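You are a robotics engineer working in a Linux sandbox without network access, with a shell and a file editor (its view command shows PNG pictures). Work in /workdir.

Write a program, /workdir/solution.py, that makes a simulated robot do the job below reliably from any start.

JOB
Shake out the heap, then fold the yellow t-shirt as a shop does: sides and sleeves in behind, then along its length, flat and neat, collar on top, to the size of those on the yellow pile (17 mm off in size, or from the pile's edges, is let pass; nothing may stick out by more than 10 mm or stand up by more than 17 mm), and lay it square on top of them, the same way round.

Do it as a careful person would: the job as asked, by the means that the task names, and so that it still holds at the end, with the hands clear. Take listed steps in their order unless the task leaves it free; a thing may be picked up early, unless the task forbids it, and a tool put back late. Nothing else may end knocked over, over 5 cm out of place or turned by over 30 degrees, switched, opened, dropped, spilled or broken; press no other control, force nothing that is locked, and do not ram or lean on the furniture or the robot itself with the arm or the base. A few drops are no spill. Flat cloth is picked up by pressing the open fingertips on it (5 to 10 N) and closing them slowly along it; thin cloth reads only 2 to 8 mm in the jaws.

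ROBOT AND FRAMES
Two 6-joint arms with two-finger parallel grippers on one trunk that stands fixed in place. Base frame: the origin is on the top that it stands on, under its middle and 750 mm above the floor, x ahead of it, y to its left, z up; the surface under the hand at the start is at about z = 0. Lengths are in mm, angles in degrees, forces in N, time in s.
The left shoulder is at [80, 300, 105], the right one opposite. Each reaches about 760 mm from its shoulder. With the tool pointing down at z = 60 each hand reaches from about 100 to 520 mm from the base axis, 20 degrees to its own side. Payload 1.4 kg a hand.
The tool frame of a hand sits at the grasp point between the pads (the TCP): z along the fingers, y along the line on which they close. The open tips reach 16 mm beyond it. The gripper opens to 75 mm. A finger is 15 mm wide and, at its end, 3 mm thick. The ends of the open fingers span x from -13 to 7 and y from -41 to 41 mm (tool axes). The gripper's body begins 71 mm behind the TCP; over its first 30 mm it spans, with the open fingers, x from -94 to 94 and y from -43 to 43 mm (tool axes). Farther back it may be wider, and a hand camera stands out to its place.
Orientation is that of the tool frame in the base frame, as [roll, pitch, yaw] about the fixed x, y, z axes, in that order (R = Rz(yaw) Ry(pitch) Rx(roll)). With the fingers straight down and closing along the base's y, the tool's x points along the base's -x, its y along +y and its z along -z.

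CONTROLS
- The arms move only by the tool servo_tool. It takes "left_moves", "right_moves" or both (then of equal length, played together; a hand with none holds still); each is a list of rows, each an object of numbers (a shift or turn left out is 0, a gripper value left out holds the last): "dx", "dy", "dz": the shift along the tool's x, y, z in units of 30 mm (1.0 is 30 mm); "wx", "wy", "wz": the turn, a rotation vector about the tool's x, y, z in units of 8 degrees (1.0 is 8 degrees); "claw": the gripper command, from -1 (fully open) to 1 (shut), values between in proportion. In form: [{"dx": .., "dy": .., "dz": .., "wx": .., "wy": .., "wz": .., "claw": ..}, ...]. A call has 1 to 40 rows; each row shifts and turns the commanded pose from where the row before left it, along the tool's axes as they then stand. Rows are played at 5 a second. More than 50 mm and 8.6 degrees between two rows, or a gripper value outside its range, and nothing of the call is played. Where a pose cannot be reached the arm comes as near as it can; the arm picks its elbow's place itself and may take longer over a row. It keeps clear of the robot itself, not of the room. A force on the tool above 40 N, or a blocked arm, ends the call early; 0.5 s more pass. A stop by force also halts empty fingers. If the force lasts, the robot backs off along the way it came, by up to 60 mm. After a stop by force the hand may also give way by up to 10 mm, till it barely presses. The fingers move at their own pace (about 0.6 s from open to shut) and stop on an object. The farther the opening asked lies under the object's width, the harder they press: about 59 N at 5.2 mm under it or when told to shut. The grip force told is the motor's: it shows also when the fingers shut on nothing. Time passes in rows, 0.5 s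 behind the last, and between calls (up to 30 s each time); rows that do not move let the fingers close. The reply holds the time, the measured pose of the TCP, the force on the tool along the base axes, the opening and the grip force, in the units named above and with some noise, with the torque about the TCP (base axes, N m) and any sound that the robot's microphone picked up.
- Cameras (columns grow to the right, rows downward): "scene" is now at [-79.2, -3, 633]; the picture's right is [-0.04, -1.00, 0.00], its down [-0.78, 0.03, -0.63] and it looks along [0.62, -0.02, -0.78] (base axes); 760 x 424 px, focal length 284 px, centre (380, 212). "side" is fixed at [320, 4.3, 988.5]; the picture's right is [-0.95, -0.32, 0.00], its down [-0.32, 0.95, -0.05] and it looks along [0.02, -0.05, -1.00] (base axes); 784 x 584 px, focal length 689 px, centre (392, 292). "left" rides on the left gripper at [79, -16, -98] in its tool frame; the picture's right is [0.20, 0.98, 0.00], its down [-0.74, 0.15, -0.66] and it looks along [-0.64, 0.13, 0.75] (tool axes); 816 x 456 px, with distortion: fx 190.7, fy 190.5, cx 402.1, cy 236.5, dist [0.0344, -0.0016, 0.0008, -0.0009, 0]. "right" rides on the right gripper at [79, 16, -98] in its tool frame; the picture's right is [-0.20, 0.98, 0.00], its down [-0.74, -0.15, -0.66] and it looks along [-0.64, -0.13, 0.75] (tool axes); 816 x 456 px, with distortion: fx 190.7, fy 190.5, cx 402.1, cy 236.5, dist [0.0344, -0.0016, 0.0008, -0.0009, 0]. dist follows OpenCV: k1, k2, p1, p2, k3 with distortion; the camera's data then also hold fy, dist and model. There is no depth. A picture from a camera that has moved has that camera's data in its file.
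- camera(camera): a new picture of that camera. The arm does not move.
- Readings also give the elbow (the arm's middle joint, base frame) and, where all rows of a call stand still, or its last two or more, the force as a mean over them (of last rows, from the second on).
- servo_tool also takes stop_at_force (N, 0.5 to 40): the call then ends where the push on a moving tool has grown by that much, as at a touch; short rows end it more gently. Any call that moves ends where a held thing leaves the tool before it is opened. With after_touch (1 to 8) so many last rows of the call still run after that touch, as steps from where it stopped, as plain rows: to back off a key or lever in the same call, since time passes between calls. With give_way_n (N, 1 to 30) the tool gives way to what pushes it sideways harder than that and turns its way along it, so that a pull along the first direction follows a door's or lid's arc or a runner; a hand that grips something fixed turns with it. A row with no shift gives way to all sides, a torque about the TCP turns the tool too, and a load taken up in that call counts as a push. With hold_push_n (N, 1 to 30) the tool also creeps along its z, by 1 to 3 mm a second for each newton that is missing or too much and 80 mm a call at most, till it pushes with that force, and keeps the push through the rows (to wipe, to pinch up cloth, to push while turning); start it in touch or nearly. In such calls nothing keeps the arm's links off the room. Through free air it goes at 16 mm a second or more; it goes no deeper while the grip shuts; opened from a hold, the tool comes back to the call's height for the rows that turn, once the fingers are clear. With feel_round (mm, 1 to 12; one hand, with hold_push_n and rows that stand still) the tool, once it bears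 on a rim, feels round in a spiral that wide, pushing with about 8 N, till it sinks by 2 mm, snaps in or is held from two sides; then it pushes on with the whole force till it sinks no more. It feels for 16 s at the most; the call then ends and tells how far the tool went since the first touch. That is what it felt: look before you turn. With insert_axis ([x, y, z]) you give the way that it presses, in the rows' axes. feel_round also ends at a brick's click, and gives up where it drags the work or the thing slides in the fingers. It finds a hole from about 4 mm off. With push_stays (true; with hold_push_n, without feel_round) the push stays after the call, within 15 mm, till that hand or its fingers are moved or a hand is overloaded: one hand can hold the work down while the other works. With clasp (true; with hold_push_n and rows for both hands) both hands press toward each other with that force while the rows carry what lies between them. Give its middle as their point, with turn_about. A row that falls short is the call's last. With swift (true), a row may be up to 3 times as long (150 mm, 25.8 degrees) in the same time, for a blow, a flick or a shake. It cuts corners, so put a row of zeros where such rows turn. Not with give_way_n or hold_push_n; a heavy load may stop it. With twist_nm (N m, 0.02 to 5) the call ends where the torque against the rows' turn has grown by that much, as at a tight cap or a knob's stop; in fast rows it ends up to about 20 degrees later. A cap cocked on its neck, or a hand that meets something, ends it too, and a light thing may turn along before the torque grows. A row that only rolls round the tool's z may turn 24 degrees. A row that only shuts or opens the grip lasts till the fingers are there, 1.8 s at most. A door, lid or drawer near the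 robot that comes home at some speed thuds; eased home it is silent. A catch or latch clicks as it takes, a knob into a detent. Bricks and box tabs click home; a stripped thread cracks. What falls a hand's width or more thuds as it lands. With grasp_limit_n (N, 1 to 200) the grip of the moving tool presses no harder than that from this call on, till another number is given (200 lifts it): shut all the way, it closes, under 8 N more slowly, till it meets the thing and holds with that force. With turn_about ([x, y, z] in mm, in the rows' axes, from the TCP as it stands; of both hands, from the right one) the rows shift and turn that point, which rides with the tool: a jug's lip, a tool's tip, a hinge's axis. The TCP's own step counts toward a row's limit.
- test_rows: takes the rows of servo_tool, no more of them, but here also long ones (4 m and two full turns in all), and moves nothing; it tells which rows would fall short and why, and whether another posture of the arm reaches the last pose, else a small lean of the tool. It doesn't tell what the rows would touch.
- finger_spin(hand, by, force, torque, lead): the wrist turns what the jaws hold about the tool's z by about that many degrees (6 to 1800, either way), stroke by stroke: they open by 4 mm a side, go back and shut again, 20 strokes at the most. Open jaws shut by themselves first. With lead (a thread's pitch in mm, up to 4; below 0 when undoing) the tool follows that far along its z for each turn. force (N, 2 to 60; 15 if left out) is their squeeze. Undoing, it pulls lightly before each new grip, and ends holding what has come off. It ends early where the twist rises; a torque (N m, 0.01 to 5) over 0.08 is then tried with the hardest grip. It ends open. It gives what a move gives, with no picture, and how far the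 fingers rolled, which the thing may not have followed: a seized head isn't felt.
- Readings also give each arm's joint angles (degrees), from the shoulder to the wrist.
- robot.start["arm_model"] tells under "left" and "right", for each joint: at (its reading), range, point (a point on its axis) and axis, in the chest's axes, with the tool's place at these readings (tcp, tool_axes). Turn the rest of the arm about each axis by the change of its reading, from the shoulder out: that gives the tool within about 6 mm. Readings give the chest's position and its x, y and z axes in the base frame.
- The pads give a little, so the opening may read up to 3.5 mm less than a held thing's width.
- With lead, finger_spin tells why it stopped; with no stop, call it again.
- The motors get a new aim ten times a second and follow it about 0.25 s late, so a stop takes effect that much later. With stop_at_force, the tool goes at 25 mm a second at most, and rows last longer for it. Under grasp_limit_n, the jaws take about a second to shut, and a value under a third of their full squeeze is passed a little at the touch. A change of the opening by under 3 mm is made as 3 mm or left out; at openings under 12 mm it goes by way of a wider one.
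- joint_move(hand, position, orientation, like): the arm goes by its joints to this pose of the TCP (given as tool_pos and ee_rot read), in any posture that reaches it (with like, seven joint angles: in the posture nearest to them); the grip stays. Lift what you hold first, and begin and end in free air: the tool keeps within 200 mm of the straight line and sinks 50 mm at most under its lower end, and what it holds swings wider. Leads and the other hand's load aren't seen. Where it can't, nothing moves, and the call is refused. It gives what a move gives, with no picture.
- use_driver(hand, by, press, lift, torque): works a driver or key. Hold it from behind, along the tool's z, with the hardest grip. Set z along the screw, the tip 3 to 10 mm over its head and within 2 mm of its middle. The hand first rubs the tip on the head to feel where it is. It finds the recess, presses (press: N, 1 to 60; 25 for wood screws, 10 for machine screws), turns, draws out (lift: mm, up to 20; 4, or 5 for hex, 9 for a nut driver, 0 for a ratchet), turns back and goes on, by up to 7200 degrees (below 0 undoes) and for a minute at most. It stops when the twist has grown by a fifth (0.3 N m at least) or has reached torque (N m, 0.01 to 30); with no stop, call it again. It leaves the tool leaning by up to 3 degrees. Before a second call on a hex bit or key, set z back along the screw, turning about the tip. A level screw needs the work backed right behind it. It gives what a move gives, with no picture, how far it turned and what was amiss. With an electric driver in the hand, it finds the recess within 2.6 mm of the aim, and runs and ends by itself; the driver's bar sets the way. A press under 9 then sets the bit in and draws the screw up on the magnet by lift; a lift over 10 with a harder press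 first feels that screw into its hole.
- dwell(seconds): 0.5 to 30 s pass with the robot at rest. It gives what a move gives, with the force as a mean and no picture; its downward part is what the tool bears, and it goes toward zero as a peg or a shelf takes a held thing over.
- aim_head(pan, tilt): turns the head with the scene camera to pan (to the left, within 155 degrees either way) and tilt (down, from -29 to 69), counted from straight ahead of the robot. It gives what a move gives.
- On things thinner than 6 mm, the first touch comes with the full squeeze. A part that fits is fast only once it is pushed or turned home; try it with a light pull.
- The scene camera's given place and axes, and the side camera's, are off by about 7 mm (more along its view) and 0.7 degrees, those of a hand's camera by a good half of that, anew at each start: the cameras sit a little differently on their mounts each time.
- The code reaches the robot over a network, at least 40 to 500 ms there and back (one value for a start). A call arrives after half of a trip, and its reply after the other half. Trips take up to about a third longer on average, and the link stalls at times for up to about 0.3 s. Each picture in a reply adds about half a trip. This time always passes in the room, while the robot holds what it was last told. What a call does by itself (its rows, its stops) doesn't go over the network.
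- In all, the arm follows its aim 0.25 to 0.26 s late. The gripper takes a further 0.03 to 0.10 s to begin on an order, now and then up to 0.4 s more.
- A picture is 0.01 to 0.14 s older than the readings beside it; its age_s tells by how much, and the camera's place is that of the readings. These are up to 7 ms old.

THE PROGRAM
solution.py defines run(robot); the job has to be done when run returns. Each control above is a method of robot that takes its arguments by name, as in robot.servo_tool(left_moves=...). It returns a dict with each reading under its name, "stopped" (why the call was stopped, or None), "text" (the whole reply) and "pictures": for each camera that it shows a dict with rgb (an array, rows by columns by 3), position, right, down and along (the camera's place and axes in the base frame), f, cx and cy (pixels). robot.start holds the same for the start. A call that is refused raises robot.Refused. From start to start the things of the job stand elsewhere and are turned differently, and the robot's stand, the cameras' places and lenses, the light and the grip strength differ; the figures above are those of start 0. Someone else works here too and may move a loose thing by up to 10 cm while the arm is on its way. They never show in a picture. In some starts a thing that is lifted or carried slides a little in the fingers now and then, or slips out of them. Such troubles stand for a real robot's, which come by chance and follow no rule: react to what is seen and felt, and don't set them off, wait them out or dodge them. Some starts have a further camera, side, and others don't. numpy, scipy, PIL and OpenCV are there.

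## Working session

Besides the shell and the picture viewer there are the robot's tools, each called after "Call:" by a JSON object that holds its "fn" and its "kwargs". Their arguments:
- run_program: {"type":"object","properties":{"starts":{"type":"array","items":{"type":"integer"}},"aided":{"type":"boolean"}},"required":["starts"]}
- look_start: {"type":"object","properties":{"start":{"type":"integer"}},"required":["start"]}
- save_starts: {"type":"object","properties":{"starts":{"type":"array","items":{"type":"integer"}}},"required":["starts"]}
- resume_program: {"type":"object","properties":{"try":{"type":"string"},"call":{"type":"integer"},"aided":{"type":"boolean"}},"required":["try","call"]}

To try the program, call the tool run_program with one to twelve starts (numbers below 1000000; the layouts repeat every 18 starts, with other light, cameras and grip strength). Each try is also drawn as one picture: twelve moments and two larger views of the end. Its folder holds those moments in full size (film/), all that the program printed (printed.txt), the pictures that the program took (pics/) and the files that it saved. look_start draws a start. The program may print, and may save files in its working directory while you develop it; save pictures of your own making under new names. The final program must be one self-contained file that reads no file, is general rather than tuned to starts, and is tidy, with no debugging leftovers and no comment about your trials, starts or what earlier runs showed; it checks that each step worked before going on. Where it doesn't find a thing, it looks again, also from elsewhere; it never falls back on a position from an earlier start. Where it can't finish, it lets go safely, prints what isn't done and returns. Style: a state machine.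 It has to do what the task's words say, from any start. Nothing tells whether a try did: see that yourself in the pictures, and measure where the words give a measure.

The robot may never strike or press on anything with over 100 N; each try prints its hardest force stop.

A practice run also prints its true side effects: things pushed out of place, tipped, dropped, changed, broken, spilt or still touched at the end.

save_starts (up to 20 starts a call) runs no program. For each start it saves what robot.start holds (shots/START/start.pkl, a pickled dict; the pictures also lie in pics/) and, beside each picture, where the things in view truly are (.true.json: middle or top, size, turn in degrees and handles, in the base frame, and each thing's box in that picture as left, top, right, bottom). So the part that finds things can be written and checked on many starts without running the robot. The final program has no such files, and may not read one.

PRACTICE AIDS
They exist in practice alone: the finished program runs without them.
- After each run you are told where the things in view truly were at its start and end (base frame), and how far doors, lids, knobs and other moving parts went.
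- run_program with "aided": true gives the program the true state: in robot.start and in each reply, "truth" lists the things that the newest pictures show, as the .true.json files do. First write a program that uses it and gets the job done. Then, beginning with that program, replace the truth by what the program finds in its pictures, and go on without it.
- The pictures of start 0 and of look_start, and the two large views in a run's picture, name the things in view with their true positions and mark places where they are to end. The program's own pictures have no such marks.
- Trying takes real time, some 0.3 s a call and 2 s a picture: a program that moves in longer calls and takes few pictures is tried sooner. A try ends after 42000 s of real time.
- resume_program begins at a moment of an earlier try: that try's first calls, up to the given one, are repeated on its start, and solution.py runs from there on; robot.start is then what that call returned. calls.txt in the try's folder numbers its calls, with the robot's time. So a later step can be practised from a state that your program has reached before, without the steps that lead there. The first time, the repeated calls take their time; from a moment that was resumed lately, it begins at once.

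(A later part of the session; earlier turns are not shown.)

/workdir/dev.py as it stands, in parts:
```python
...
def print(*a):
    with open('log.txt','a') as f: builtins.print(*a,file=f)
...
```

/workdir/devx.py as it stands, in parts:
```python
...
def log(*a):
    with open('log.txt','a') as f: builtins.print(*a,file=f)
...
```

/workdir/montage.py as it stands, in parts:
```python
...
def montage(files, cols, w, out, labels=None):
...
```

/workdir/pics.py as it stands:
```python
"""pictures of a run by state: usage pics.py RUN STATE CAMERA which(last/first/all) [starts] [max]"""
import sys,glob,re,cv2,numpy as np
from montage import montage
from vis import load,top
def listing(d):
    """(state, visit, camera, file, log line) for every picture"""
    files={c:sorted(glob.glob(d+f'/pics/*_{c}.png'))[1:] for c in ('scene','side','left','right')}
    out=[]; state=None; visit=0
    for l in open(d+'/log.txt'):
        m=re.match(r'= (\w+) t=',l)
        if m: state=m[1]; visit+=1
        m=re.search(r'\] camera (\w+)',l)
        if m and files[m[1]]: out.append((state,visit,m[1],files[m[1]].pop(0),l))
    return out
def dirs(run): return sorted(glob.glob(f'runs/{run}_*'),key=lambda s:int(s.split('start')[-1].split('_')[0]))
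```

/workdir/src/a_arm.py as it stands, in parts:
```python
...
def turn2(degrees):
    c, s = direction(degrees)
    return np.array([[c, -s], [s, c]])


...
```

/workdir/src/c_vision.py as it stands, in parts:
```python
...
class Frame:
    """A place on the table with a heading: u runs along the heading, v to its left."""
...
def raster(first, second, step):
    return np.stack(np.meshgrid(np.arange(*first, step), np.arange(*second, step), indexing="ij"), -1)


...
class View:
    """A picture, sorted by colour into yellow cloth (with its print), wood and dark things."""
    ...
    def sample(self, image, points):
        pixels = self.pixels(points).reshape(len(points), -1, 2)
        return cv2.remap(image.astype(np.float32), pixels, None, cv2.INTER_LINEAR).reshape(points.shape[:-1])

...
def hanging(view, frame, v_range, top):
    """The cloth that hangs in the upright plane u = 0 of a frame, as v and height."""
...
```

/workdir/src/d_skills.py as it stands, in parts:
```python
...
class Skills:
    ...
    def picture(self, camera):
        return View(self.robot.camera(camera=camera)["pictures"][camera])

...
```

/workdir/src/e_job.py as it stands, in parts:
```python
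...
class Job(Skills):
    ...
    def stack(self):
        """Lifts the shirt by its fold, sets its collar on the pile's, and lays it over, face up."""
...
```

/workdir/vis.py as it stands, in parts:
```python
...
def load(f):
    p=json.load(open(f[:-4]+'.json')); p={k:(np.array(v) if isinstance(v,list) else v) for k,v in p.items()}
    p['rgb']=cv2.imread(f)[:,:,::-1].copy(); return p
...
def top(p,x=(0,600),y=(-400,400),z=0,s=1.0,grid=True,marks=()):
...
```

```bash
cd /workdir && grep -v "aim_head\|camera left\|camera right" runs/043_start95/log.txt | cut -c1-200 | sed -n 8,62p; cat hangs.py | head -30
```

```text
 #10 [10s t=12.2]    | r10 [315,-325,68] e[2,1,2] a[-3,16,11] F[1,-1,1] g22.0/0
 #12 [12s t=13.9]    | r4 [313,-329,26] e[0,2,1] a[-3,16,11] F[0,-1,0] g22.0/0
 #13 [13s t=15.3]    | r2 [314,-328,25] e[1,-3,0] a[-3,16,11] F[4,-1,1] g5.2/39
 #14 [17s t=18.2]    | r11 [313,-520,26] e[2,-5,0] a[0,16,0] F[-5,5,-1] g6.0/29
 #15 [19s t=20.1]    | r6 [311,-536,147] e[0,-1,-3] a[25,16,0] F[0,0,-1] g16.0/0
= park_tray t=20.1 #15
 #16 [20s t=22.6]    | l8 [272,321,401] e[2,1,1] a[57,5,5] F[1,0,-1] g75.0/0 | r8 [270,-322,400] e[0,-2,0] a[57,-5,-5] F[0,-2,-4] g16.0/0
 #18 [22s t=] camera scene  [[332,194,1],[306,149,2],[314,90,1],[281,243,1]] n[304,155,69] open 0.18 top 106.0
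= grab_heap t=23.8 #18
 #19 [22s t=25.0]    | l1 [272,321,401] e[2,1,1] a[57,5,5] F[1,0,0] g75.0/0 | r1 [270,-322,400] e[0,-2,0] a[57,-5,-5] F[0,-1,0] g16.0/0
 #21 [24s t=] camera scene  [[332,194,1],[306,149,2],[314,90,1],[281,243,1]] n[304,155,69] open 0.18 top 106.0
 #22 [25s t=29.0]    | l6 [281,187,232] e[-1,3,2] a[22,-12,-27] F[0,0,1] g75.0/0
 #24 [255s t=42.8]    | l9 [305,171,78] e[-1,3,2] a[9,-5,-28] F[-2,1,0] g8.8/6
= hang t=42.8 #24
 #25 [328s t=46.3]    | l14 [323,47,528] e[3,2,-7] a[62,-61,-44] F[-1,0,-8] g6.0/45 | r14 [328,-320,230] e[-2,0,0] a[30,-2,-4] F[0,0,1] g16.0/0
 #26 [356s t=48.1]    | l4 [321,53,533] e[1,8,-2] a[62,-61,-44] F[1,2,-3] g6.0/46
 #28 [375s t=] camera scene  [[386,27,146],[334,12,214],[335,-21,418],[315,-1,302]] n[326,44,531] open 0.08 top 576.0
=   hang area 30k print 0 at None depths [0, 198, 372, 384, 0, 0] half 0
 #29 [421s t=52.6]    | l11 [327,206,247] e[-3,1,0] a[47,-17,-19] F[1,-1,-1] g5.8/45
 #31 [445s t=] camera scene  [[375,26,2],[255,87,5],[352,163,108],[252,143,45]] n[338,203,245] open 0.2 top 282.0
 #32 [510s t=57.9]    | r13 [358,50,50] e[2,0,2] a[0,5,91] F[2,1,1] g42.8/0
    match right [356, 50] offset [10, -6]
 #34 [568s t=60.9]    | r6 [367,45,21] e[1,1,21] a[0,5,91] F[0,1,8] g40.8/0
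 #35 [608s t=63.4]    | r3 [369,45,21] e[3,2,21] a[0,5,91] F[-1,2,8] g3.8/55
 #36 [629s t=64.9]    | l2 [328,206,247] e[-2,2,0] a[47,-17,-19] F[1,0,0] g74.8/0
= hang t=64.9 #36
 #37 [687s t=69.2]    | l17 [331,320,229] e[1,0,-1] a[30,2,4] F[1,0,0] g74.8/0 | r17 [320,-45,528] e[0,0,-7] a[62,61,44] F[-2,-1,-7] g3.6/55
 #38 [711s t=71.0]    | r4 [317,-45,532] e[-3,0,-3] a[62,61,44] F[-1,-1,-5] g3.6/55
 #40 [730s t=] camera scene  [[320,-37,515],[347,-61,363],[292,24,128],[321,-63,242]] n[370,27,165] open 0.1 top 560.0
=   hang area 37k print 0 at None depths [0, 0, 320, 410, 455, 461] half 0
 #41 [767s t=75.2]    | r10 [328,-206,326] e[-2,0,-1] a[47,17,19] F[2,2,2] g3.6/55
 #43 [787s t=] camera scene  [[323,-207,311],[361,-228,144],[324,-4,1],[328,-204,15]] n[427,-59,2] open 0.19 top 345.0
 #44 [830s t=79.9]    | l12 [323,7,50] e[3,1,2] a[0,0,-76] F[1,0,2] g41.8/0
    match left [319, 6] offset [8, -22]
 #46 [864s t=82.0]    | l6 [330,-15,20] e[3,1,17] a[0,0,-76] F[3,-5,6] g41.6/0
 #47 [895s t=84.1]    | l3 [325,-17,19] e[1,1,17] a[0,0,-76] F[0,1,6] g3.6/35
= stretch t=84.1 #47
 #48 [948s t=88.0]    | l16 [396,133,486] e[-4,3,-4] a[69,-35,-27] F[1,-2,0] g3.6/33 | r16 [400,-130,486] e[0,0,-4] a[69,35,27] F[2,2,5] g3.6/55
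 #49 [960s t=89.0]    | l1 [399,151,485] e[-1,1,-5] a[69,-35,-27] F[0,-1,-1] g3.6/34 | r1 [402,-149,486] e[2,1,-4] a[69,35,27] F[-2,1,-5] g3.6/55
 #50 [971s t=89.8]    | l1 [400,169,486] e[0,-1,-4] a[69,-35,-27] F[2,-2,6] g3.6/34 | r1 [401,-167,487] e[1,3,-3] a[69,35,27] F[1,1,1] g3.6/55
 #51 [982s t=90.7]    | l1 [402,190,486] e[2,0,-4] a[69,-35,-27] F[0,0,-1] g3.6/33 | r1 [399,-187,488] e[-1,3,-2] a[69,35,27] F[0,1,2] g3.6/54
 #52 [994s t=91.6]    | l1 [403,209,486] e[3,-1,-4] a[69,-35,-27] F[0,0,-1] g3.6/34 | r1 [399,-207,487] e[-1,3,-3] a[69,35,27] F[-1,1,-2] g3.6/55
 #53 [1005s t=92.4]    | l1 [400,224,489] e[0,-6,-1] a[69,-35,-27] F[-1,-3,-3] g3.6/34 | r1 [397,-223,488] e[-3,7,-2] a[69,35,27] F[2,2,4] g3.6/55
 #54 [1018s t=93.3]    | l1 [397,238,490] e[-3,-12,0] a[69,-35,-27] F[-2,-6,-7] g3.6/34 | r1 [394,-237,490] e[-6,13,0] a[69,35,27] F[0,4,3] g3.6/55
 #55 [1045s t=95.2]    | l4 [396,237,498] e[-4,-13,8] a[69,-35,-27] F[-2,-5,-1] g3.6/34 | r4 [389,-242,500] e[-11,8,10] a[69,35,27] F[-2,4,-4] g3.6/55
 #57 [1066s t=] camera scene  [[395,-239,482],[391,-68,395],[412,227,489],[418,-108,231]] n[410,129,329] open 0.14 top 528.0
=   hang area 77k print 4302 at [56, 415] depths [260, 260, 251, 242, 224, 209] half 238
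= trade t=96.5 #57
 #58 [1145s t=102.2]    | l23 [249,216,51] e[1,1,1] a[14,-6,-16] F[0,0,0] g3.6/34 | r23 [331,-320,227] e[1,0,-3] a[25,-2,-4] F[-3,0,-4] g45.2/0
 #60 [1161s t=] camera scene  [[246,-232,3],[323,-59,8],[258,220,32],[462,-98,1]] n[439,136,2] open 0.52 top 59.0
 #61 [1194s t=106.9]    | r12 [476,96,48] e[3,-2,0] a[32,14,23] F[-7,-6,-2] g42.0/0
    match right [462, 105] offset [36, 4]
 #63 [1220s t=109.4]    | r7 [500,111,21] e[1,1,26] a[32,14,23] F[1,3,9] g41.8/0
 #64 [1234s t=110.9]    | r3 [498,118,20] e[1,10,26] a[32,14,23] F[-3,-1,6] g0.0/42
 #65 [1265s t=114.5]    | r14 [332,-322,226] e[2,-2,-4] a[30,-2,-4] F[1,1,0] g30.0/0
import sys; sys.path.insert(0,'/workdir')
exec(open('/workdir/devx.py').read())
from pics import *
import json
def hangs(run,states):
    out=[]
    for d in dirs(run):
        n=int(d.split('start')[-1]); lines=open(d+'/log.txt').read().split('\n'); L=listing(d)
        for st,vis,cam,f,l in L:
            if st in states and cam=='scene':
                i=lines.index(l.rstrip('\n'))
                if 'hang area' not in lines[i+1]: continue
                k=max(q for q in range(i) if ' | l' in lines[q] and ' | r' in lines[q])
                P=[np.array(eval(m),float) for m in re.findall(r'\| [lr]\d+ (\[[-\d,]+\])',lines[k])]
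                m=re.search(r'(\[\[.*\]\]) n(\[.*?\])',l); C=np.array(eval(m[1]),float) if m else None
                out.append((n,st,vis,f,P,C))
    return out
if __name__=='__main__':
    ims=[];lab=[]
    for n,st,vis,f,P,C in hangs('025',('stretch',)):
        v=View(load(f)); mid=(P[0]+P[1])/2
        g=raster((-mid[2]-20,-mid[2]+400),(-270,270),2.0); pts=np.stack([np.full(g.shape[:2],mid[0]),-g[...,1],-g[...,0]],-1)
        im=np.stack([v.sample(v.picture['rgb'][...,k],pts) for k in (2,1,0)],-1).astype(np.uint8)
        who=''
        for p in P:
            if C is None: who+='?'; continue
            dd=np.linalg.norm(C-p,axis=1); who+=('KKCC'[dd.argmin()] if dd.min()<75 else '-')
        ims.append(np.clip(im*1.5,0,255).astype(np.uint8)); lab.append(f'{n} v{vis} {who} h{(P[0][1]-P[1][1])/2:.0f}')
    montage(ims,7,260,'v/a.png',lab); print(len(ims))
```

View /workdir/runs/043_start95/film.png

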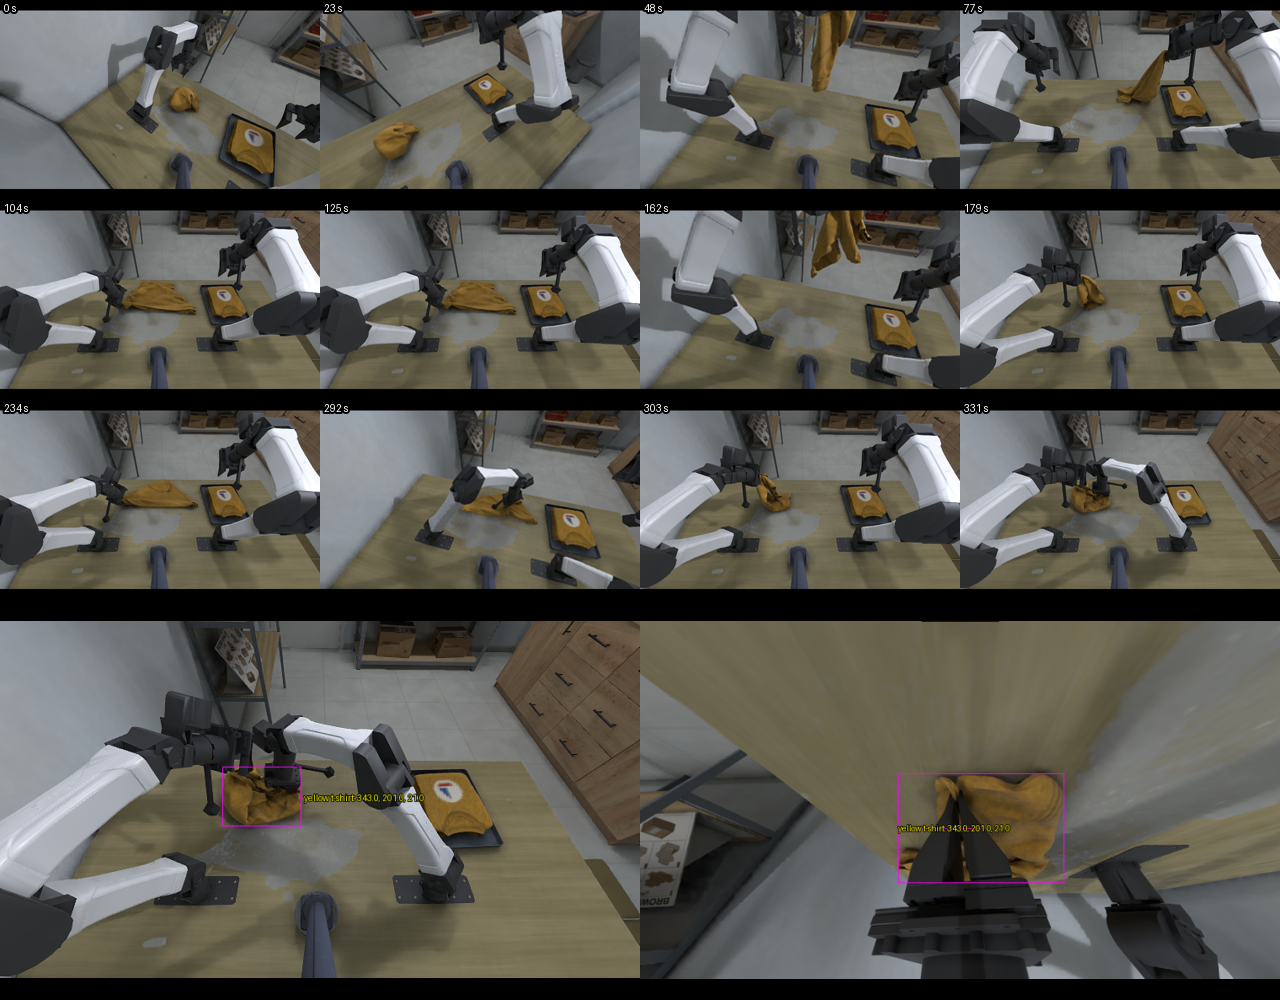

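```bash
cd /workdir && cat pics.py; cat montage.py; ls runs/043_start95/pics | grep png | head -30 | tr '\n' ' '
```

```text
"""pictures of a run by state: usage pics.py RUN STATE CAMERA which(last/first/all) [starts] [max]"""
import sys,glob,re,cv2,numpy as np
from montage import montage
from vis import load,top
def listing(d):
    """(state, visit, camera, file, log line) for every picture"""
    files={c:sorted(glob.glob(d+f'/pics/*_{c}.png'))[1:] for c in ('scene','side','left','right')}
    out=[]; state=None; visit=0
    for l in open(d+'/log.txt'):
        m=re.match(r'= (\w+) t=',l)
        if m: state=m[1]; visit+=1
        m=re.search(r'\] camera (\w+)',l)
        if m and files[m[1]]: out.append((state,visit,m[1],files[m[1]].pop(0),l))
    return out
def dirs(run): return sorted(glob.glob(f'runs/{run}_*'),key=lambda s:int(s.split('start')[-1].split('_')[0]))
import sys, cv2, numpy as np
def montage(files, cols, w, out, labels=None):
    ims=[]
    for i,f in enumerate(files):
        im=cv2.imread(f) if isinstance(f,str) else f
        h=int(im.shape[0]*w/im.shape[1]); im=cv2.resize(im,(w,h),interpolation=cv2.INTER_AREA if w<im.shape[1] else cv2.INTER_CUBIC)
        lab=labels[i] if labels else (f[-30:] if isinstance(f,str) else str(i))
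        cv2.putText(im,str(lab),(4,14),0,0.45,(0,0,0),3);cv2.putText(im,str(lab),(4,14),0,0.45,(255,255,255),1)
        ims.append(im)
    H=max(i.shape[0] for i in ims)
    ims=[np.pad(i,((0,H-i.shape[0]),(0,0),(0,0))) for i in ims]
    while len(ims)%cols: ims.append(np.zeros_like(ims[0]))
    cv2.imwrite(out,np.vstack([np.hstack(ims[i:i+cols]) for i in range(0,len(ims),cols)]))
if __name__=='__main__':
    montage(sys.argv[4:],int(sys.argv[2]),int(sys.argv[3]),sys.argv[1])
000_left.png 000_right.png 000_scene.png 000_side.png 002_scene.png 004_scene.png 006_scene.png 009_scene.png 011_right.png 020_scene.png 023_scene.png 025_left.png 032_scene.png 035_scene.png 037_right.png 046_scene.png 049_scene.png 051_left.png 066_scene.png 070_scene.png 072_right.png 077_scene.png 079_right.png 084_scene.png 086_right.png 096_scene.png 099_scene.png 101_left.png 110_scene.png 113_scene.png 
```

```bash
cd /workdir && cat > sheet.py <<'E'
"""sheet.py RUN what [starts] : what = hang (stretch/take_hem outlines) | state name (top views before pinches)"""
import sys; sys.path.insert(0,'/workdir')
exec(open('/workdir/devx.py').read())
from pics import *
def events(run,starts=None):
    for d in dirs(run):
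        n=int(d.split('start')[-1].split('_')[0])
        if starts and n not in starts: continue
        lines=open(d+'/log.txt').read().split('\n')
        for st,vis,cam,f,l in listing(d):
            i=lines.index(l.rstrip('\n'))
            P={}
            for q in range(i):
                for h,m in re.findall(r'\| ([lr])\d+ (\[[-\d,]+\])',lines[q]): P[h]=np.array(eval(m),float)
            m=re.search(r'(\[\[.*\]\]) n(\[.*?\])',l); C=np.array(eval(m[1])+[eval(m[2])],float) if m else None
            yield dict(n=n,st=st,vis=vis,cam=cam,f=f,P=P,C=C,after=lines[i+1:i+9],i=i,lines=lines)
def who(p,C):
    if C is None: return '?'
    dd=np.linalg.norm(C-p,axis=1); return ('K','k','C','c','N')[dd.argmin()]+(str(int(dd.min())) if dd.min()>30 else '')
def dots(im,C,fn):
    if C is None: return
    for c,t in zip(C,'KkCcN'):
        x,y=fn(c); cv2.putText(im,t,(int(x)-5,int(y)+5),0,0.6,(255,255,0) if t in 'Kk' else (255,0,255) if t in 'Cc' else (255,255,255),2)
if __name__=='__main__':
    run,what=sys.argv[1:3]; starts=[int(x) for x in sys.argv[3].split(',')] if len(sys.argv)>3 and sys.argv[3] else None
    cols=int(sys.argv[4]) if len(sys.argv)>4 else 6
    ims=[];lab=[]
    for e in events(run,starts):
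        if e['cam']!='scene': continue
        hang='hang area' in e['after'][0]
        if what=='hang' and hang and e['st']!='hang':
            v=View(load(e['f'])); mid=(e['P']['l']+e['P']['r'])/2
            g=raster((-mid[2]-20,-mid[2]+480),(-280,280),2.0); pts=np.stack([np.full(g.shape[:2],mid[0]),-g[...,1],-g[...,0]],-1)
            im=np.clip(1.4*np.stack([v.sample(v.picture['rgb'][...,k],pts) for k in (2,1,0)],-1),0,255).astype(np.uint8)
            dots(im,e['C'],lambda c:((280-c[1])/2,(mid[2]+20-c[2])/2))
            ims.append(im); lab.append(f"{e['n']} {e['st'][:4]}{e['vis']} {who(e['P']['l'],e['C'])}-{who(e['P']['r'],e['C'])} h{(e['P']['l'][1]-e['P']['r'][1])/2:.0f}")
        elif what!='hang' and e['st'] in what.replace('hang1','hang').split(',') and not hang:
            if ims and lab[-1].startswith(f"{e['n']} {e['st'][:4]}{e['vis']} "): continue
            txt='\n'.join(e['after']); txt=txt.split('camera scene')[0]
            ms=[eval(m) for m in re.findall(r'match \w+ (\[[-\d, ]+\])',txt)]; off=re.findall(r'offset (\[[-\d, ]+\])',txt)
            im=np.clip(top(load(e['f']),(80,620),(-300,300),4,2.0,marks=ms)*1.2,0,255).astype(np.uint8)
            dots(im,e['C'],lambda c:((300-c[1])/2,(620-c[0])/2))
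            ims.append(im); lab.append(f"{e['n']} {e['st'][:4]}{e['vis']} "+''.join(off).replace(' ',''))
    if os.path.exists('v/a.png'): os.remove('v/a.png')
    montage(ims[:cols*6],cols,1500//cols,'v/a.png',lab); print(len(ims))
E
python sheet.py 043 hang '' 8
```

```text
42
```

View /workdir/v/a.png

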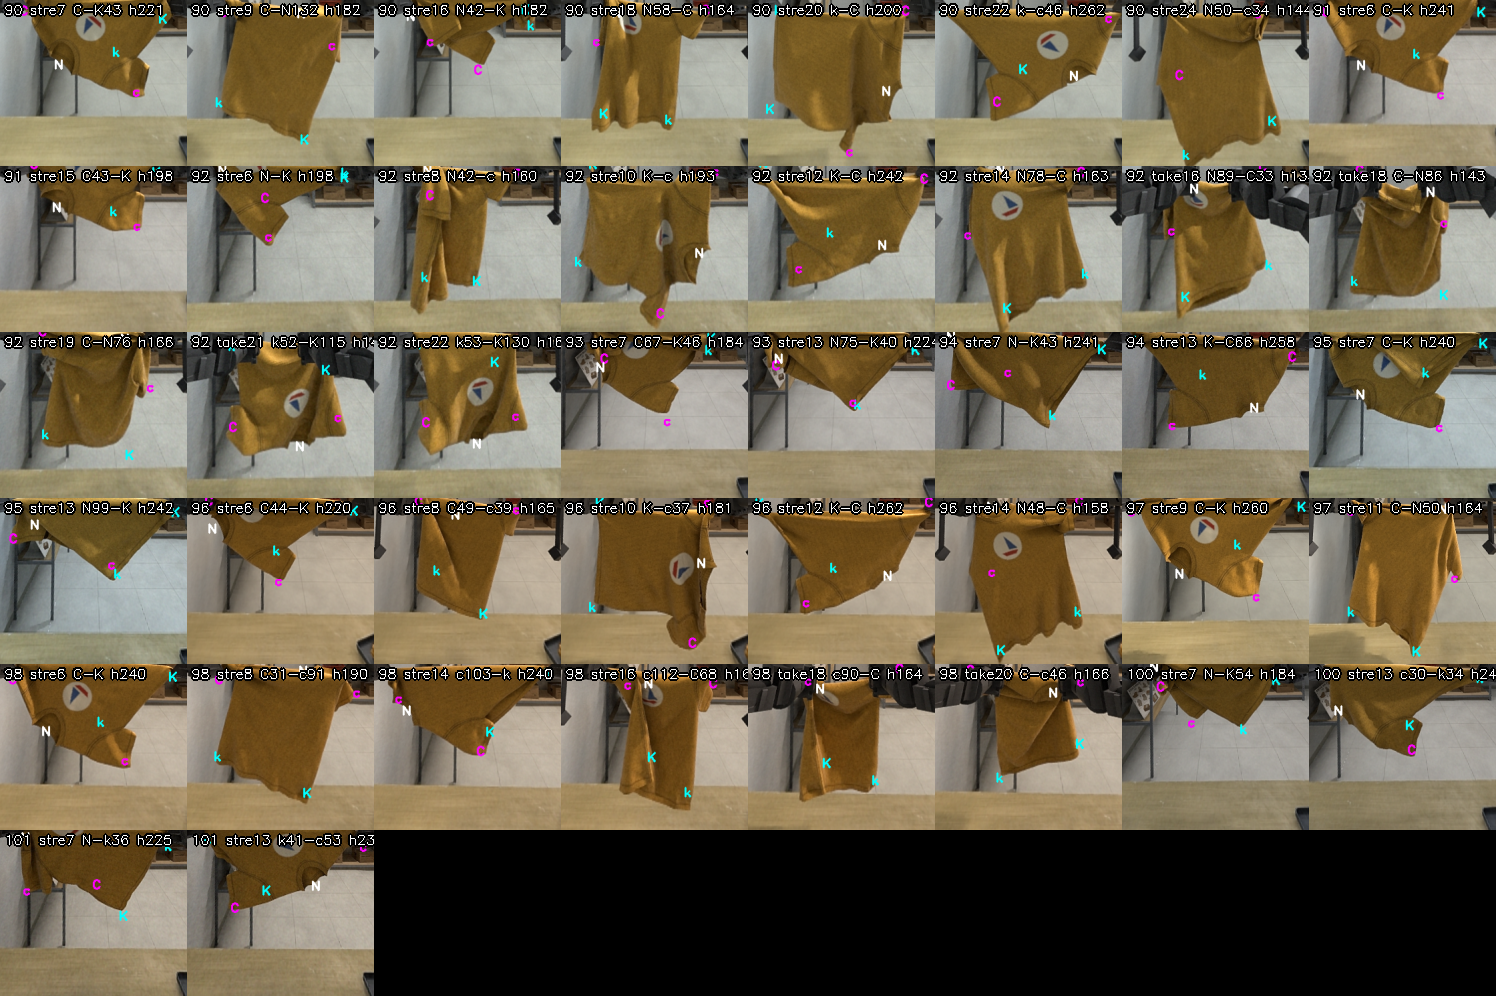

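```bash
cd /workdir && python sheet.py 043 trade '' 7
```

```text
32
```

View /workdir/v/a.png

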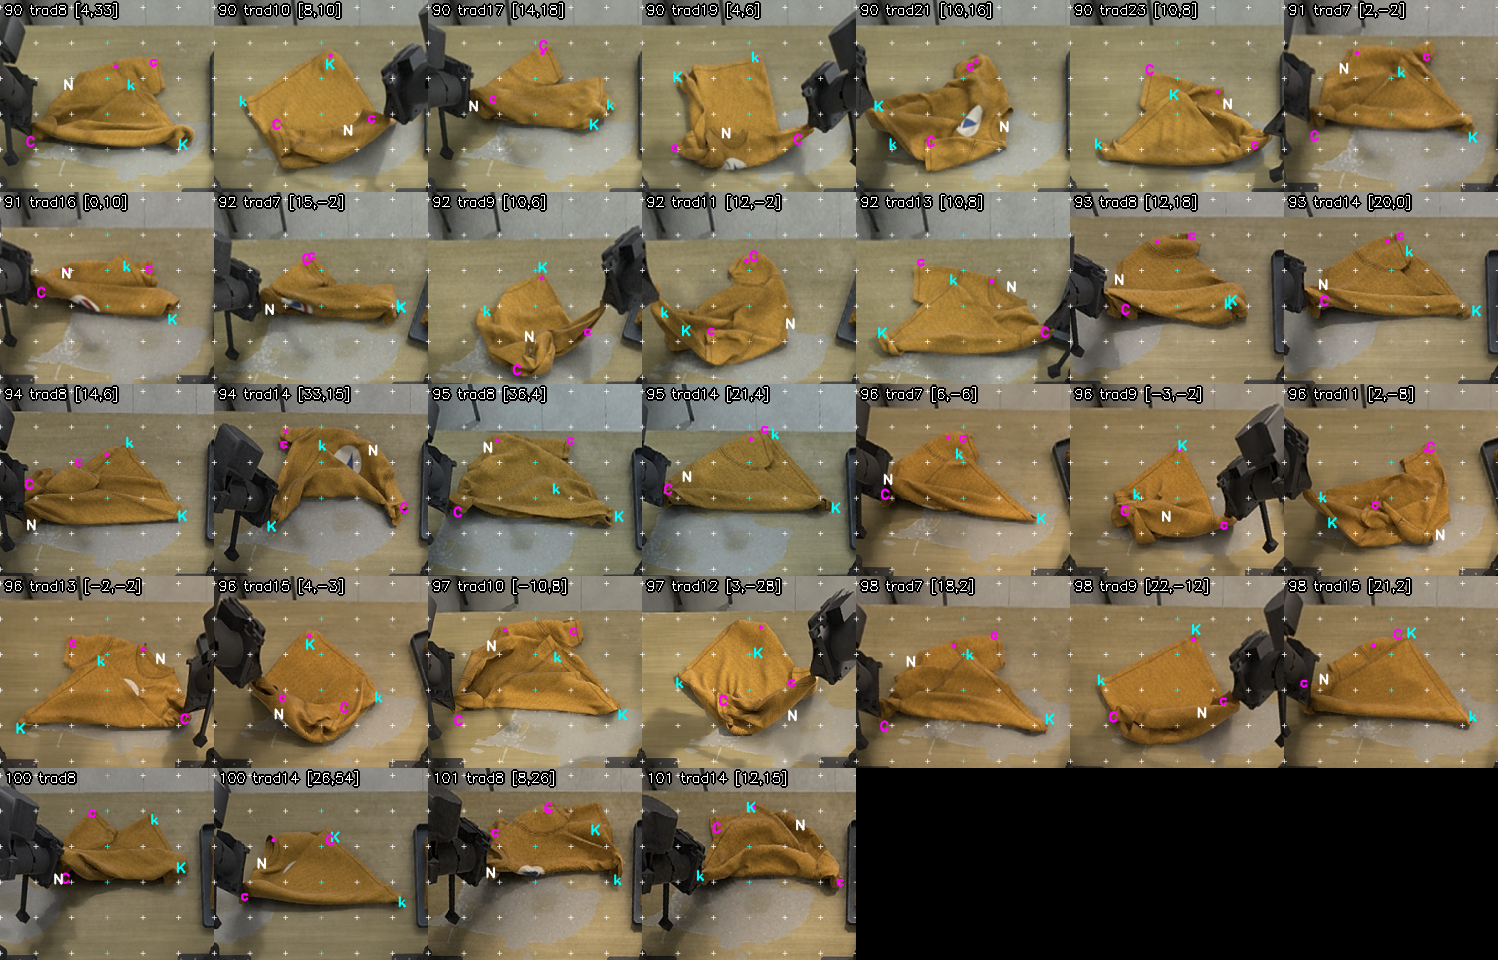

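```bash
cd /workdir && python sheet.py 043 hang1 '' 8; grep -B3 "TROUBLE Trouble a move\|TROUBLE Trouble no clear" runs/043*/log.txt | grep -v "aim_head" | cut -c10-260 | sed 's/log.txt//'
```

```text
48
start101/- #135 [2572s t=265.3]    | r3 [523,12,26] e[4,9,25] a[29,7,14] F[-1,1,5] g0.0/43
start101/- #136 [2588s t=267.0]    | r12 [524,13,29] e[194,333,-201] a[30,-2,-4] F[0,1,0] g30.1/0
start101/-   >> right hand out of reach,approached as far as the arm can: row 1 (row 1: the arm can't take that pose from this posture; short by 0.0 mm and 3.0 degrees)
start101/:= TROUBLE Trouble a move ended short of its goal | line ['take', 'move', 'play']

start90/-= stretch t=127.4 #77
start90/- #78 [1491s t=129.4]   stopped in row 7 (left hand): the held thing left the tool; the commanded pose is now the measured one | l14 [407,86,190] e[7,-44,-300] a[69,-35,-27] F[1,-1,0] g0.3/0 | r14 [330,-132,213] e[-70,-2,-277] a[69,35,2
start90/-   >> stopped in row 7 (left hand): the held thing left the tool; the commanded pose is now the measured one
start90/:= TROUBLE Trouble a move ended short of its goal | line ['move', 'play']

start91/- #90 [1707s t=] camera scene  [[267,66,20],[397,194,149],[287,41,9],[356,99,3]] n[339,170,3] open 0.15 top 173.0
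start91/- #91 [1736s t=149.7]    | r5 [329,-321,230] e[-1,-1,0] a[30,-2,-4] F[2,0,2] g30.1/0
start91/- #92 [1738s t=] camera scene  [[267,66,20],[397,194,149],[287,41,9],[356,99,3]] n[339,170,3] open 0.15 top 173.0
start91/:= TROUBLE Trouble no clear way for the arm | line ['take', 'pinch', 'sight', 'move']

start92/- #173 [3020s t=] camera scene  [[381,184,168],[335,228,35],[297,137,1],[331,96,32]] n[412,87,7] open 0.17 top 274.0
start92/- #174 [3046s t=306.6]    | r5 [333,-321,228] e[3,-1,-2] a[30,-2,-4] F[1,2,3] g30.4/0
start92/- #175 [3047s t=] camera scene  [[381,185,168],[335,228,35],[297,137,1],[331,96,32]] n[412,87,7] open 0.17 top 273.0
start92/:= TROUBLE Trouble no clear way for the arm | line ['take', 'pinch', 'sight', 'move']

start93/- #61 [1112s t=93.4]    | r3 [490,86,23] e[-1,15,25] a[29,9,17] F[-3,0,5] g0.0/42
start93/- #62 [1138s t=95.2]    | r13 [489,92,25] e[159,412,-205] a[30,-2,-4] F[2,1,0] g30.0/0
start93/-   >> right hand out of reach,approached as far as the arm can: row 1 (row 1: the arm can't take that pose from this posture; short by 0.0 mm and 5.0 degrees)
start93/:= TROUBLE Trouble a move ended short of its goal | line ['take', 'move', 'play']

start93/- #115 [2112s t=184.2]    | r3 [502,23,22] e[3,13,24] a[24,5,12] F[-1,1,4] g0.0/37
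start93/- #116 [2124s t=185.6]    | r12 [502,24,24] e[172,344,-206] a[30,-2,-4] F[-1,-1,0] g30.0/0
start93/-   >> right hand out of reach,approached as far as the arm can: row 1 (row 1: the arm can't take that pose from this posture; short by 0.0 mm and 4.0 degrees)
start93/:= TROUBLE Trouble a move ended short of its goal | line ['take', 'move', 'play']

start93/- #141 [2444s t=] camera scene  [[322,59,12],[361,132,49],[333,27,7],[419,188,49]] n[328,132,5] open 0.18 top 161.0
start93/- #142 [2474s t=232.7]    | r5 [332,-321,233] e[2,-1,3] a[30,-2,-4] F[2,-1,3] g30.0/0
start93/- #143 [2475s t=] camera scene  [[322,59,12],[361,132,49],[333,27,7],[419,188,49]] n[328,132,5] open 0.18 top 161.0
start93/:= TROUBLE Trouble no clear way for the arm | line ['take', 'pinch', 'sight', 'move']

start94/- #66 [1317s t=] camera scene  [[247,-209,11],[453,-61,12],[336,221,1],[401,81,4]] n[222,215,40] open 0.47 top 58.0
start94/- #67 [1344s t=131.8]    | r5 [338,-321,229] e[8,-1,-1] a[30,-2,-4] F[3,0,4] g30.0/0
start94/- #68 [1348s t=] camera scene  [[247,-209,11],[453,-61,12],[336,221,1],[401,81,4]] n[222,215,40] open 0.47 top 58.0
start94/:= TROUBLE Trouble no clear way for the arm | line ['take', 'pinch', 'sight', 'move']

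start96/- #122 [2941s t=258.1]    | l1 [401,185,488] e[1,-5,-2] a[69,-35,-27] F[-2,-2,-4] g2.3/56 | r1 [402,-189,490] e[2,1,0] a[69,35,27] F[1,1,3] g0.4/9
start96/- #123 [2951s t=259.3]   stopped in row 1 (right hand): the held thing left the tool; the commanded pose is now the measured one | l1 [400,206,488] e[0,-4,-2] a[69,-35,-27] F[-2,0,-2] g2.3/56 | r1 [403,-210,490] e[3,0,0] a[69,35,27] F[0
start96/-   >> stopped in row 1 (right hand): the held thing left the tool; the commanded pose is now the measured one
start96/:= TROUBLE Trouble a move ended short of its goal | line ['tauten', 'part', 'move', 'play']

start96/- #142 [3097s t=297.6]    | l8 [312,139,40] e[0,-1,0] a[8,-5,-33] F[0,0,0] g0.0/27
start96/- #143 [3132s t=301.3]   stopped in row 7 (left hand): the held thing left the tool; the commanded pose is now the measured one | l8 [319,134,25] e[7,-6,21] a[8,-5,-33] F[-1,-1,1] g19.5/0
start96/-   >> stopped in row 7 (left hand): the held thing left the tool; the commanded pose is now the measured one
start96/:= TROUBLE Trouble a move ended short of its goal | line ['move', 'play']

start97/- #24 [391s t=] camera scene  [[391,37,6],[413,45,10],[370,107,45],[308,22,14]] n[336,200,95] open 0.2 top 119.0
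start97/- #25 [432s t=34.3]    | r5 [330,-319,231] e[0,1,1] a[30,-2,-4] F[-2,0,-2] g30.3/0
start97/- #26 [434s t=] camera scene  [[391,37,6],[413,45,10],[370,107,45],[308,22,14]] n[336,200,95] open 0.2 top 119.0
start97/:= TROUBLE Trouble no clear way for the arm | line ['take', 'pinch', 'sight', 'move']

start97/- #130 [2232s t=] camera scene  [[352,239,74],[360,144,2],[334,83,1],[394,211,118]] n[299,213,130] open 0.17 top 197.0
start97/- #131 [2258s t=213.9]    | r5 [332,-322,231] e[2,-2,1] a[30,-2,-4] F[2,1,4] g29.6/0
start97/- #132 [2259s t=] camera scene  [[351,240,74],[360,144,2],[334,83,1],[393,211,118]] n[299,213,130] open 0.17 top 197.0
start97/:= TROUBLE Trouble no clear way for the arm | line ['take', 'pinch', 'sight', 'move']

start99/-= hang t=49.0 #27
start99/- #28 [576s t=50.5]    | l17 [326,203,285] e[-4,-117,55] a[30,2,4] F[1,0,0] g74.9/0 | r17 [314,112,27] e[-6,157,-508] a[62,61,44] F[1,1,-1] g19.1/56
start99/-   >> right hand out of reach,approached as far as the arm can: row 2 (row 2: the arm would meet the other arm; short by 21.0 mm and 4.0 degrees)
start99/:= TROUBLE Trouble a move ended short of its goal | line ['move', 'play']
```

View /workdir/v/a.png

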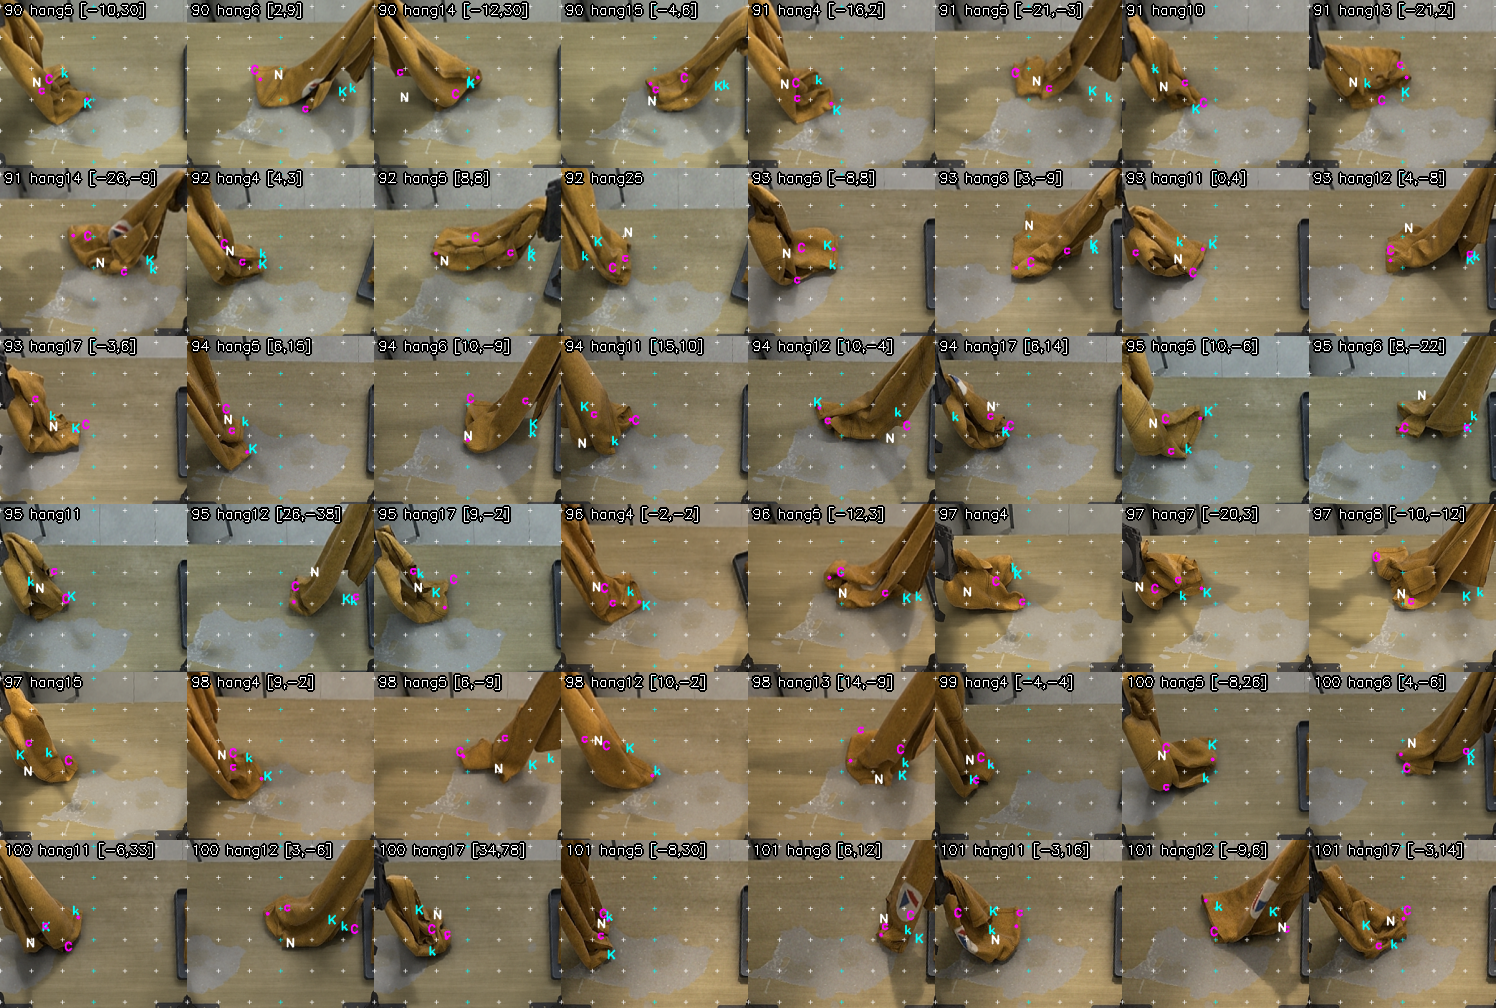

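```bash
cd /workdir; grep -c "hang area" runs/0[0-3]*/log.txt 2>/dev/null | grep -v ":0" | sed -E 's/runs\/([0-9]+)_.*:/\1 /' | awk '{a[$1]+=$2} END{for(k in a) print k,a[k]}' | sort | tr '\n' ';'; grep -h "^= [a-z_]* t=" runs/02[2-9]*/log.txt | awk '{print $2}' | sort | uniq -c; python sheet.py 025 hang '' 8
```

```text
025 169;026 2;029 2;030 1;      1 check_folded
      4 check_spread
      2 fetch_tray
      2 fold_hem_corner
      1 fold_length
      2 fold_sleeve
     17 grab_heap
    101 hang
     27 park_tray
      1 stack
     71 stretch
     12 survey
      3 take_cuffs
      6 take_hem
75
```

View /workdir/v/a.png

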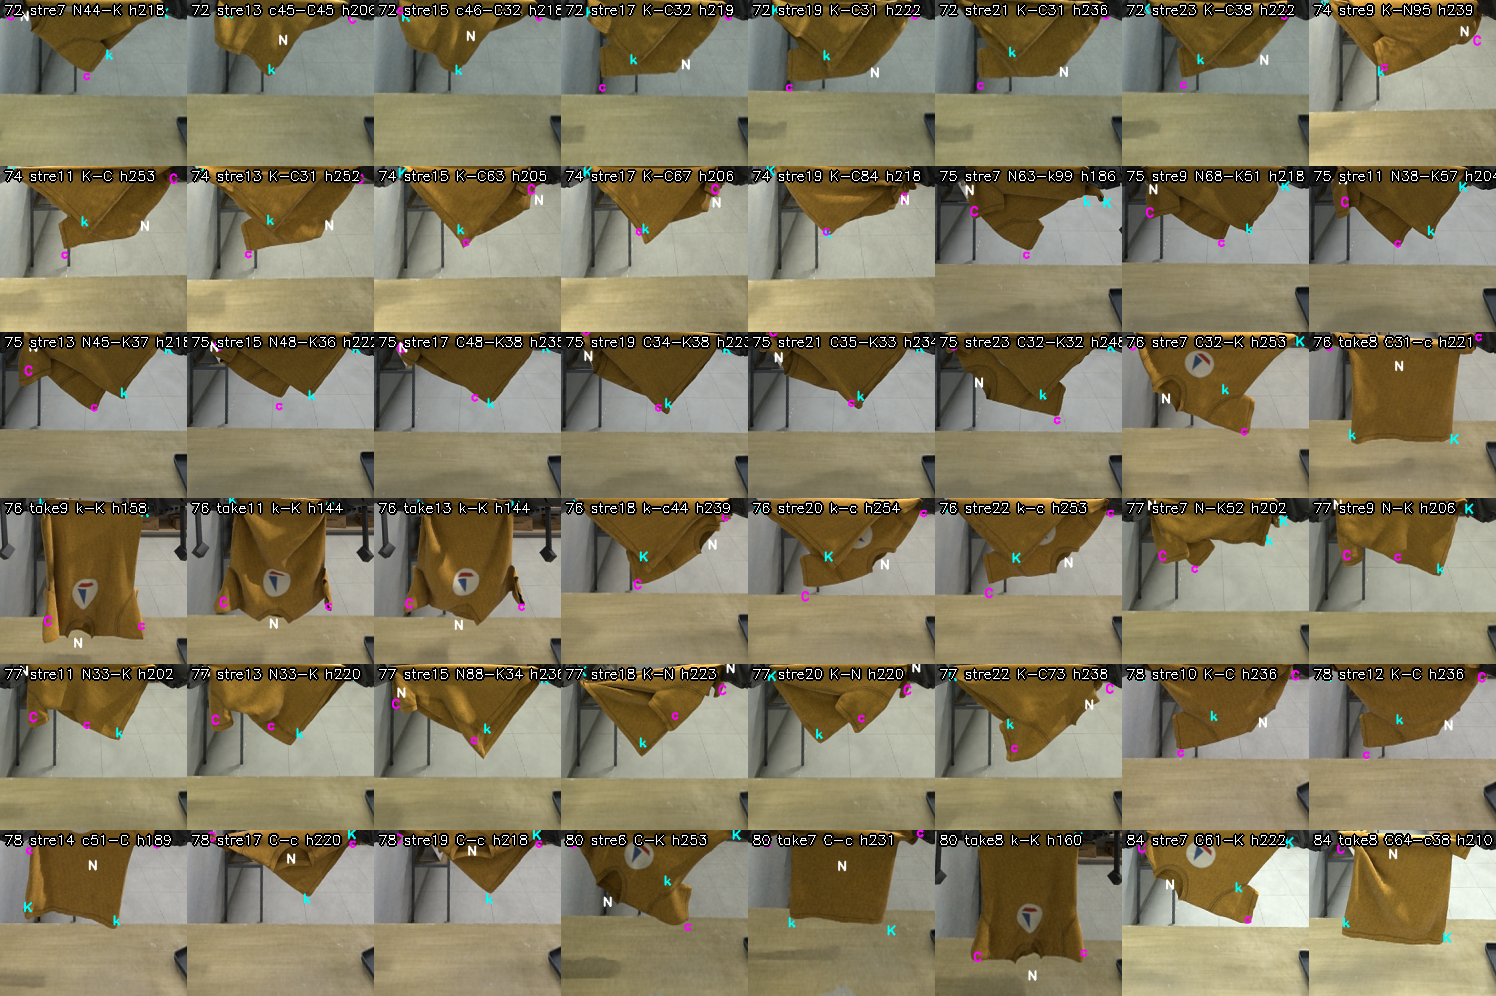

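```bash
cd /workdir && cat > cls.py <<'E'
from sheet import *
def lower_edge(d,tol=32):
    best=None
    for tilt in range(-40,41,2):
        uv=(d.points-[0,d.top])@turn2(tilt)
        low=np.percentile(uv[:,1],0.3); band=uv[uv[:,1]<low+tol]
        w=len(np.unique(np.round(band[:,0]/6)))*6
        sc=len(band)
        if best is None or sc>best[0]:
            body=uv[(uv[:,1]>low+45)&(uv[:,1]<low+110)]
            best=(sc,tilt,w,-low,np.ptp(np.percentile(body[:,0],[1,99])),band[:,0].mean())
    return best
for run in sys.argv[1:]:
  for e in events(run):
    if e['cam']=='scene' and 'hang area' in e['after'][0] and e['st']!='hang':
        v=View(load(e['f'])); mid=(e['P']['l']+e['P']['r'])/2
        try: d=hanging(v,Frame(mid,0),(-240.,240.),mid[2])
        except Trouble: continue
        sc,tilt,w,dep,bw,m=lower_edge(d); half=(e['P']['l'][1]-e['P']['r'][1])/2
        tip=d.tip((0,-1),12)
        if dep<255 and run=='025': continue
        print(f"{e['n']} {e['st'][:4]}{e['vis']:<3} {who(e['P']['l'],e['C'])+'-'+who(e['P']['r'],e['C']):9} h{half:.0f} A{d.area/1000:3.0f} fill{sc*9/32:4.0f} tilt{tilt:3} w{w} dep{dep:.0f} body{bw:.0f} m{m:.0f} tip{I([tip[0],d.top-tip[1]])} p{d.print_area:.0f}{I([d.top-d.marks[:,1].mean()]) if len(d.marks) else ''}")
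E
python cls.py 043 025 029 030 | sort -t l -k4 | awk '{print}' | column -t | sort -k6.5,6 | cut -c1-120
```

```text
bash: column: command not found
Traceback (most recent call last):
  File "/workdir/cls.py", line 22, in <module>
    print(f"{e['n']} {e['st'][:4]}{e['vis']:<3} {who(e['P']['l'],e['C'])+'-'+who(e['P']['r'],e['C']):9} h{half:.0f} A{d.area/1000:3.0f} fill{sc*9/32:4.0f} tilt{tilt:3} w{w} dep{dep:.0f} body{bw:.0f} m{m:.0f} tip{I([tip[0],d.top-tip[1]])} p{d.print_area:.0f}{I([d.top-d.marks[:,1].mean()]) if len(d.marks) else ''}")
                      ~~~~~~~^^^^
TypeError: 'NoneType' object is not subscriptable
```

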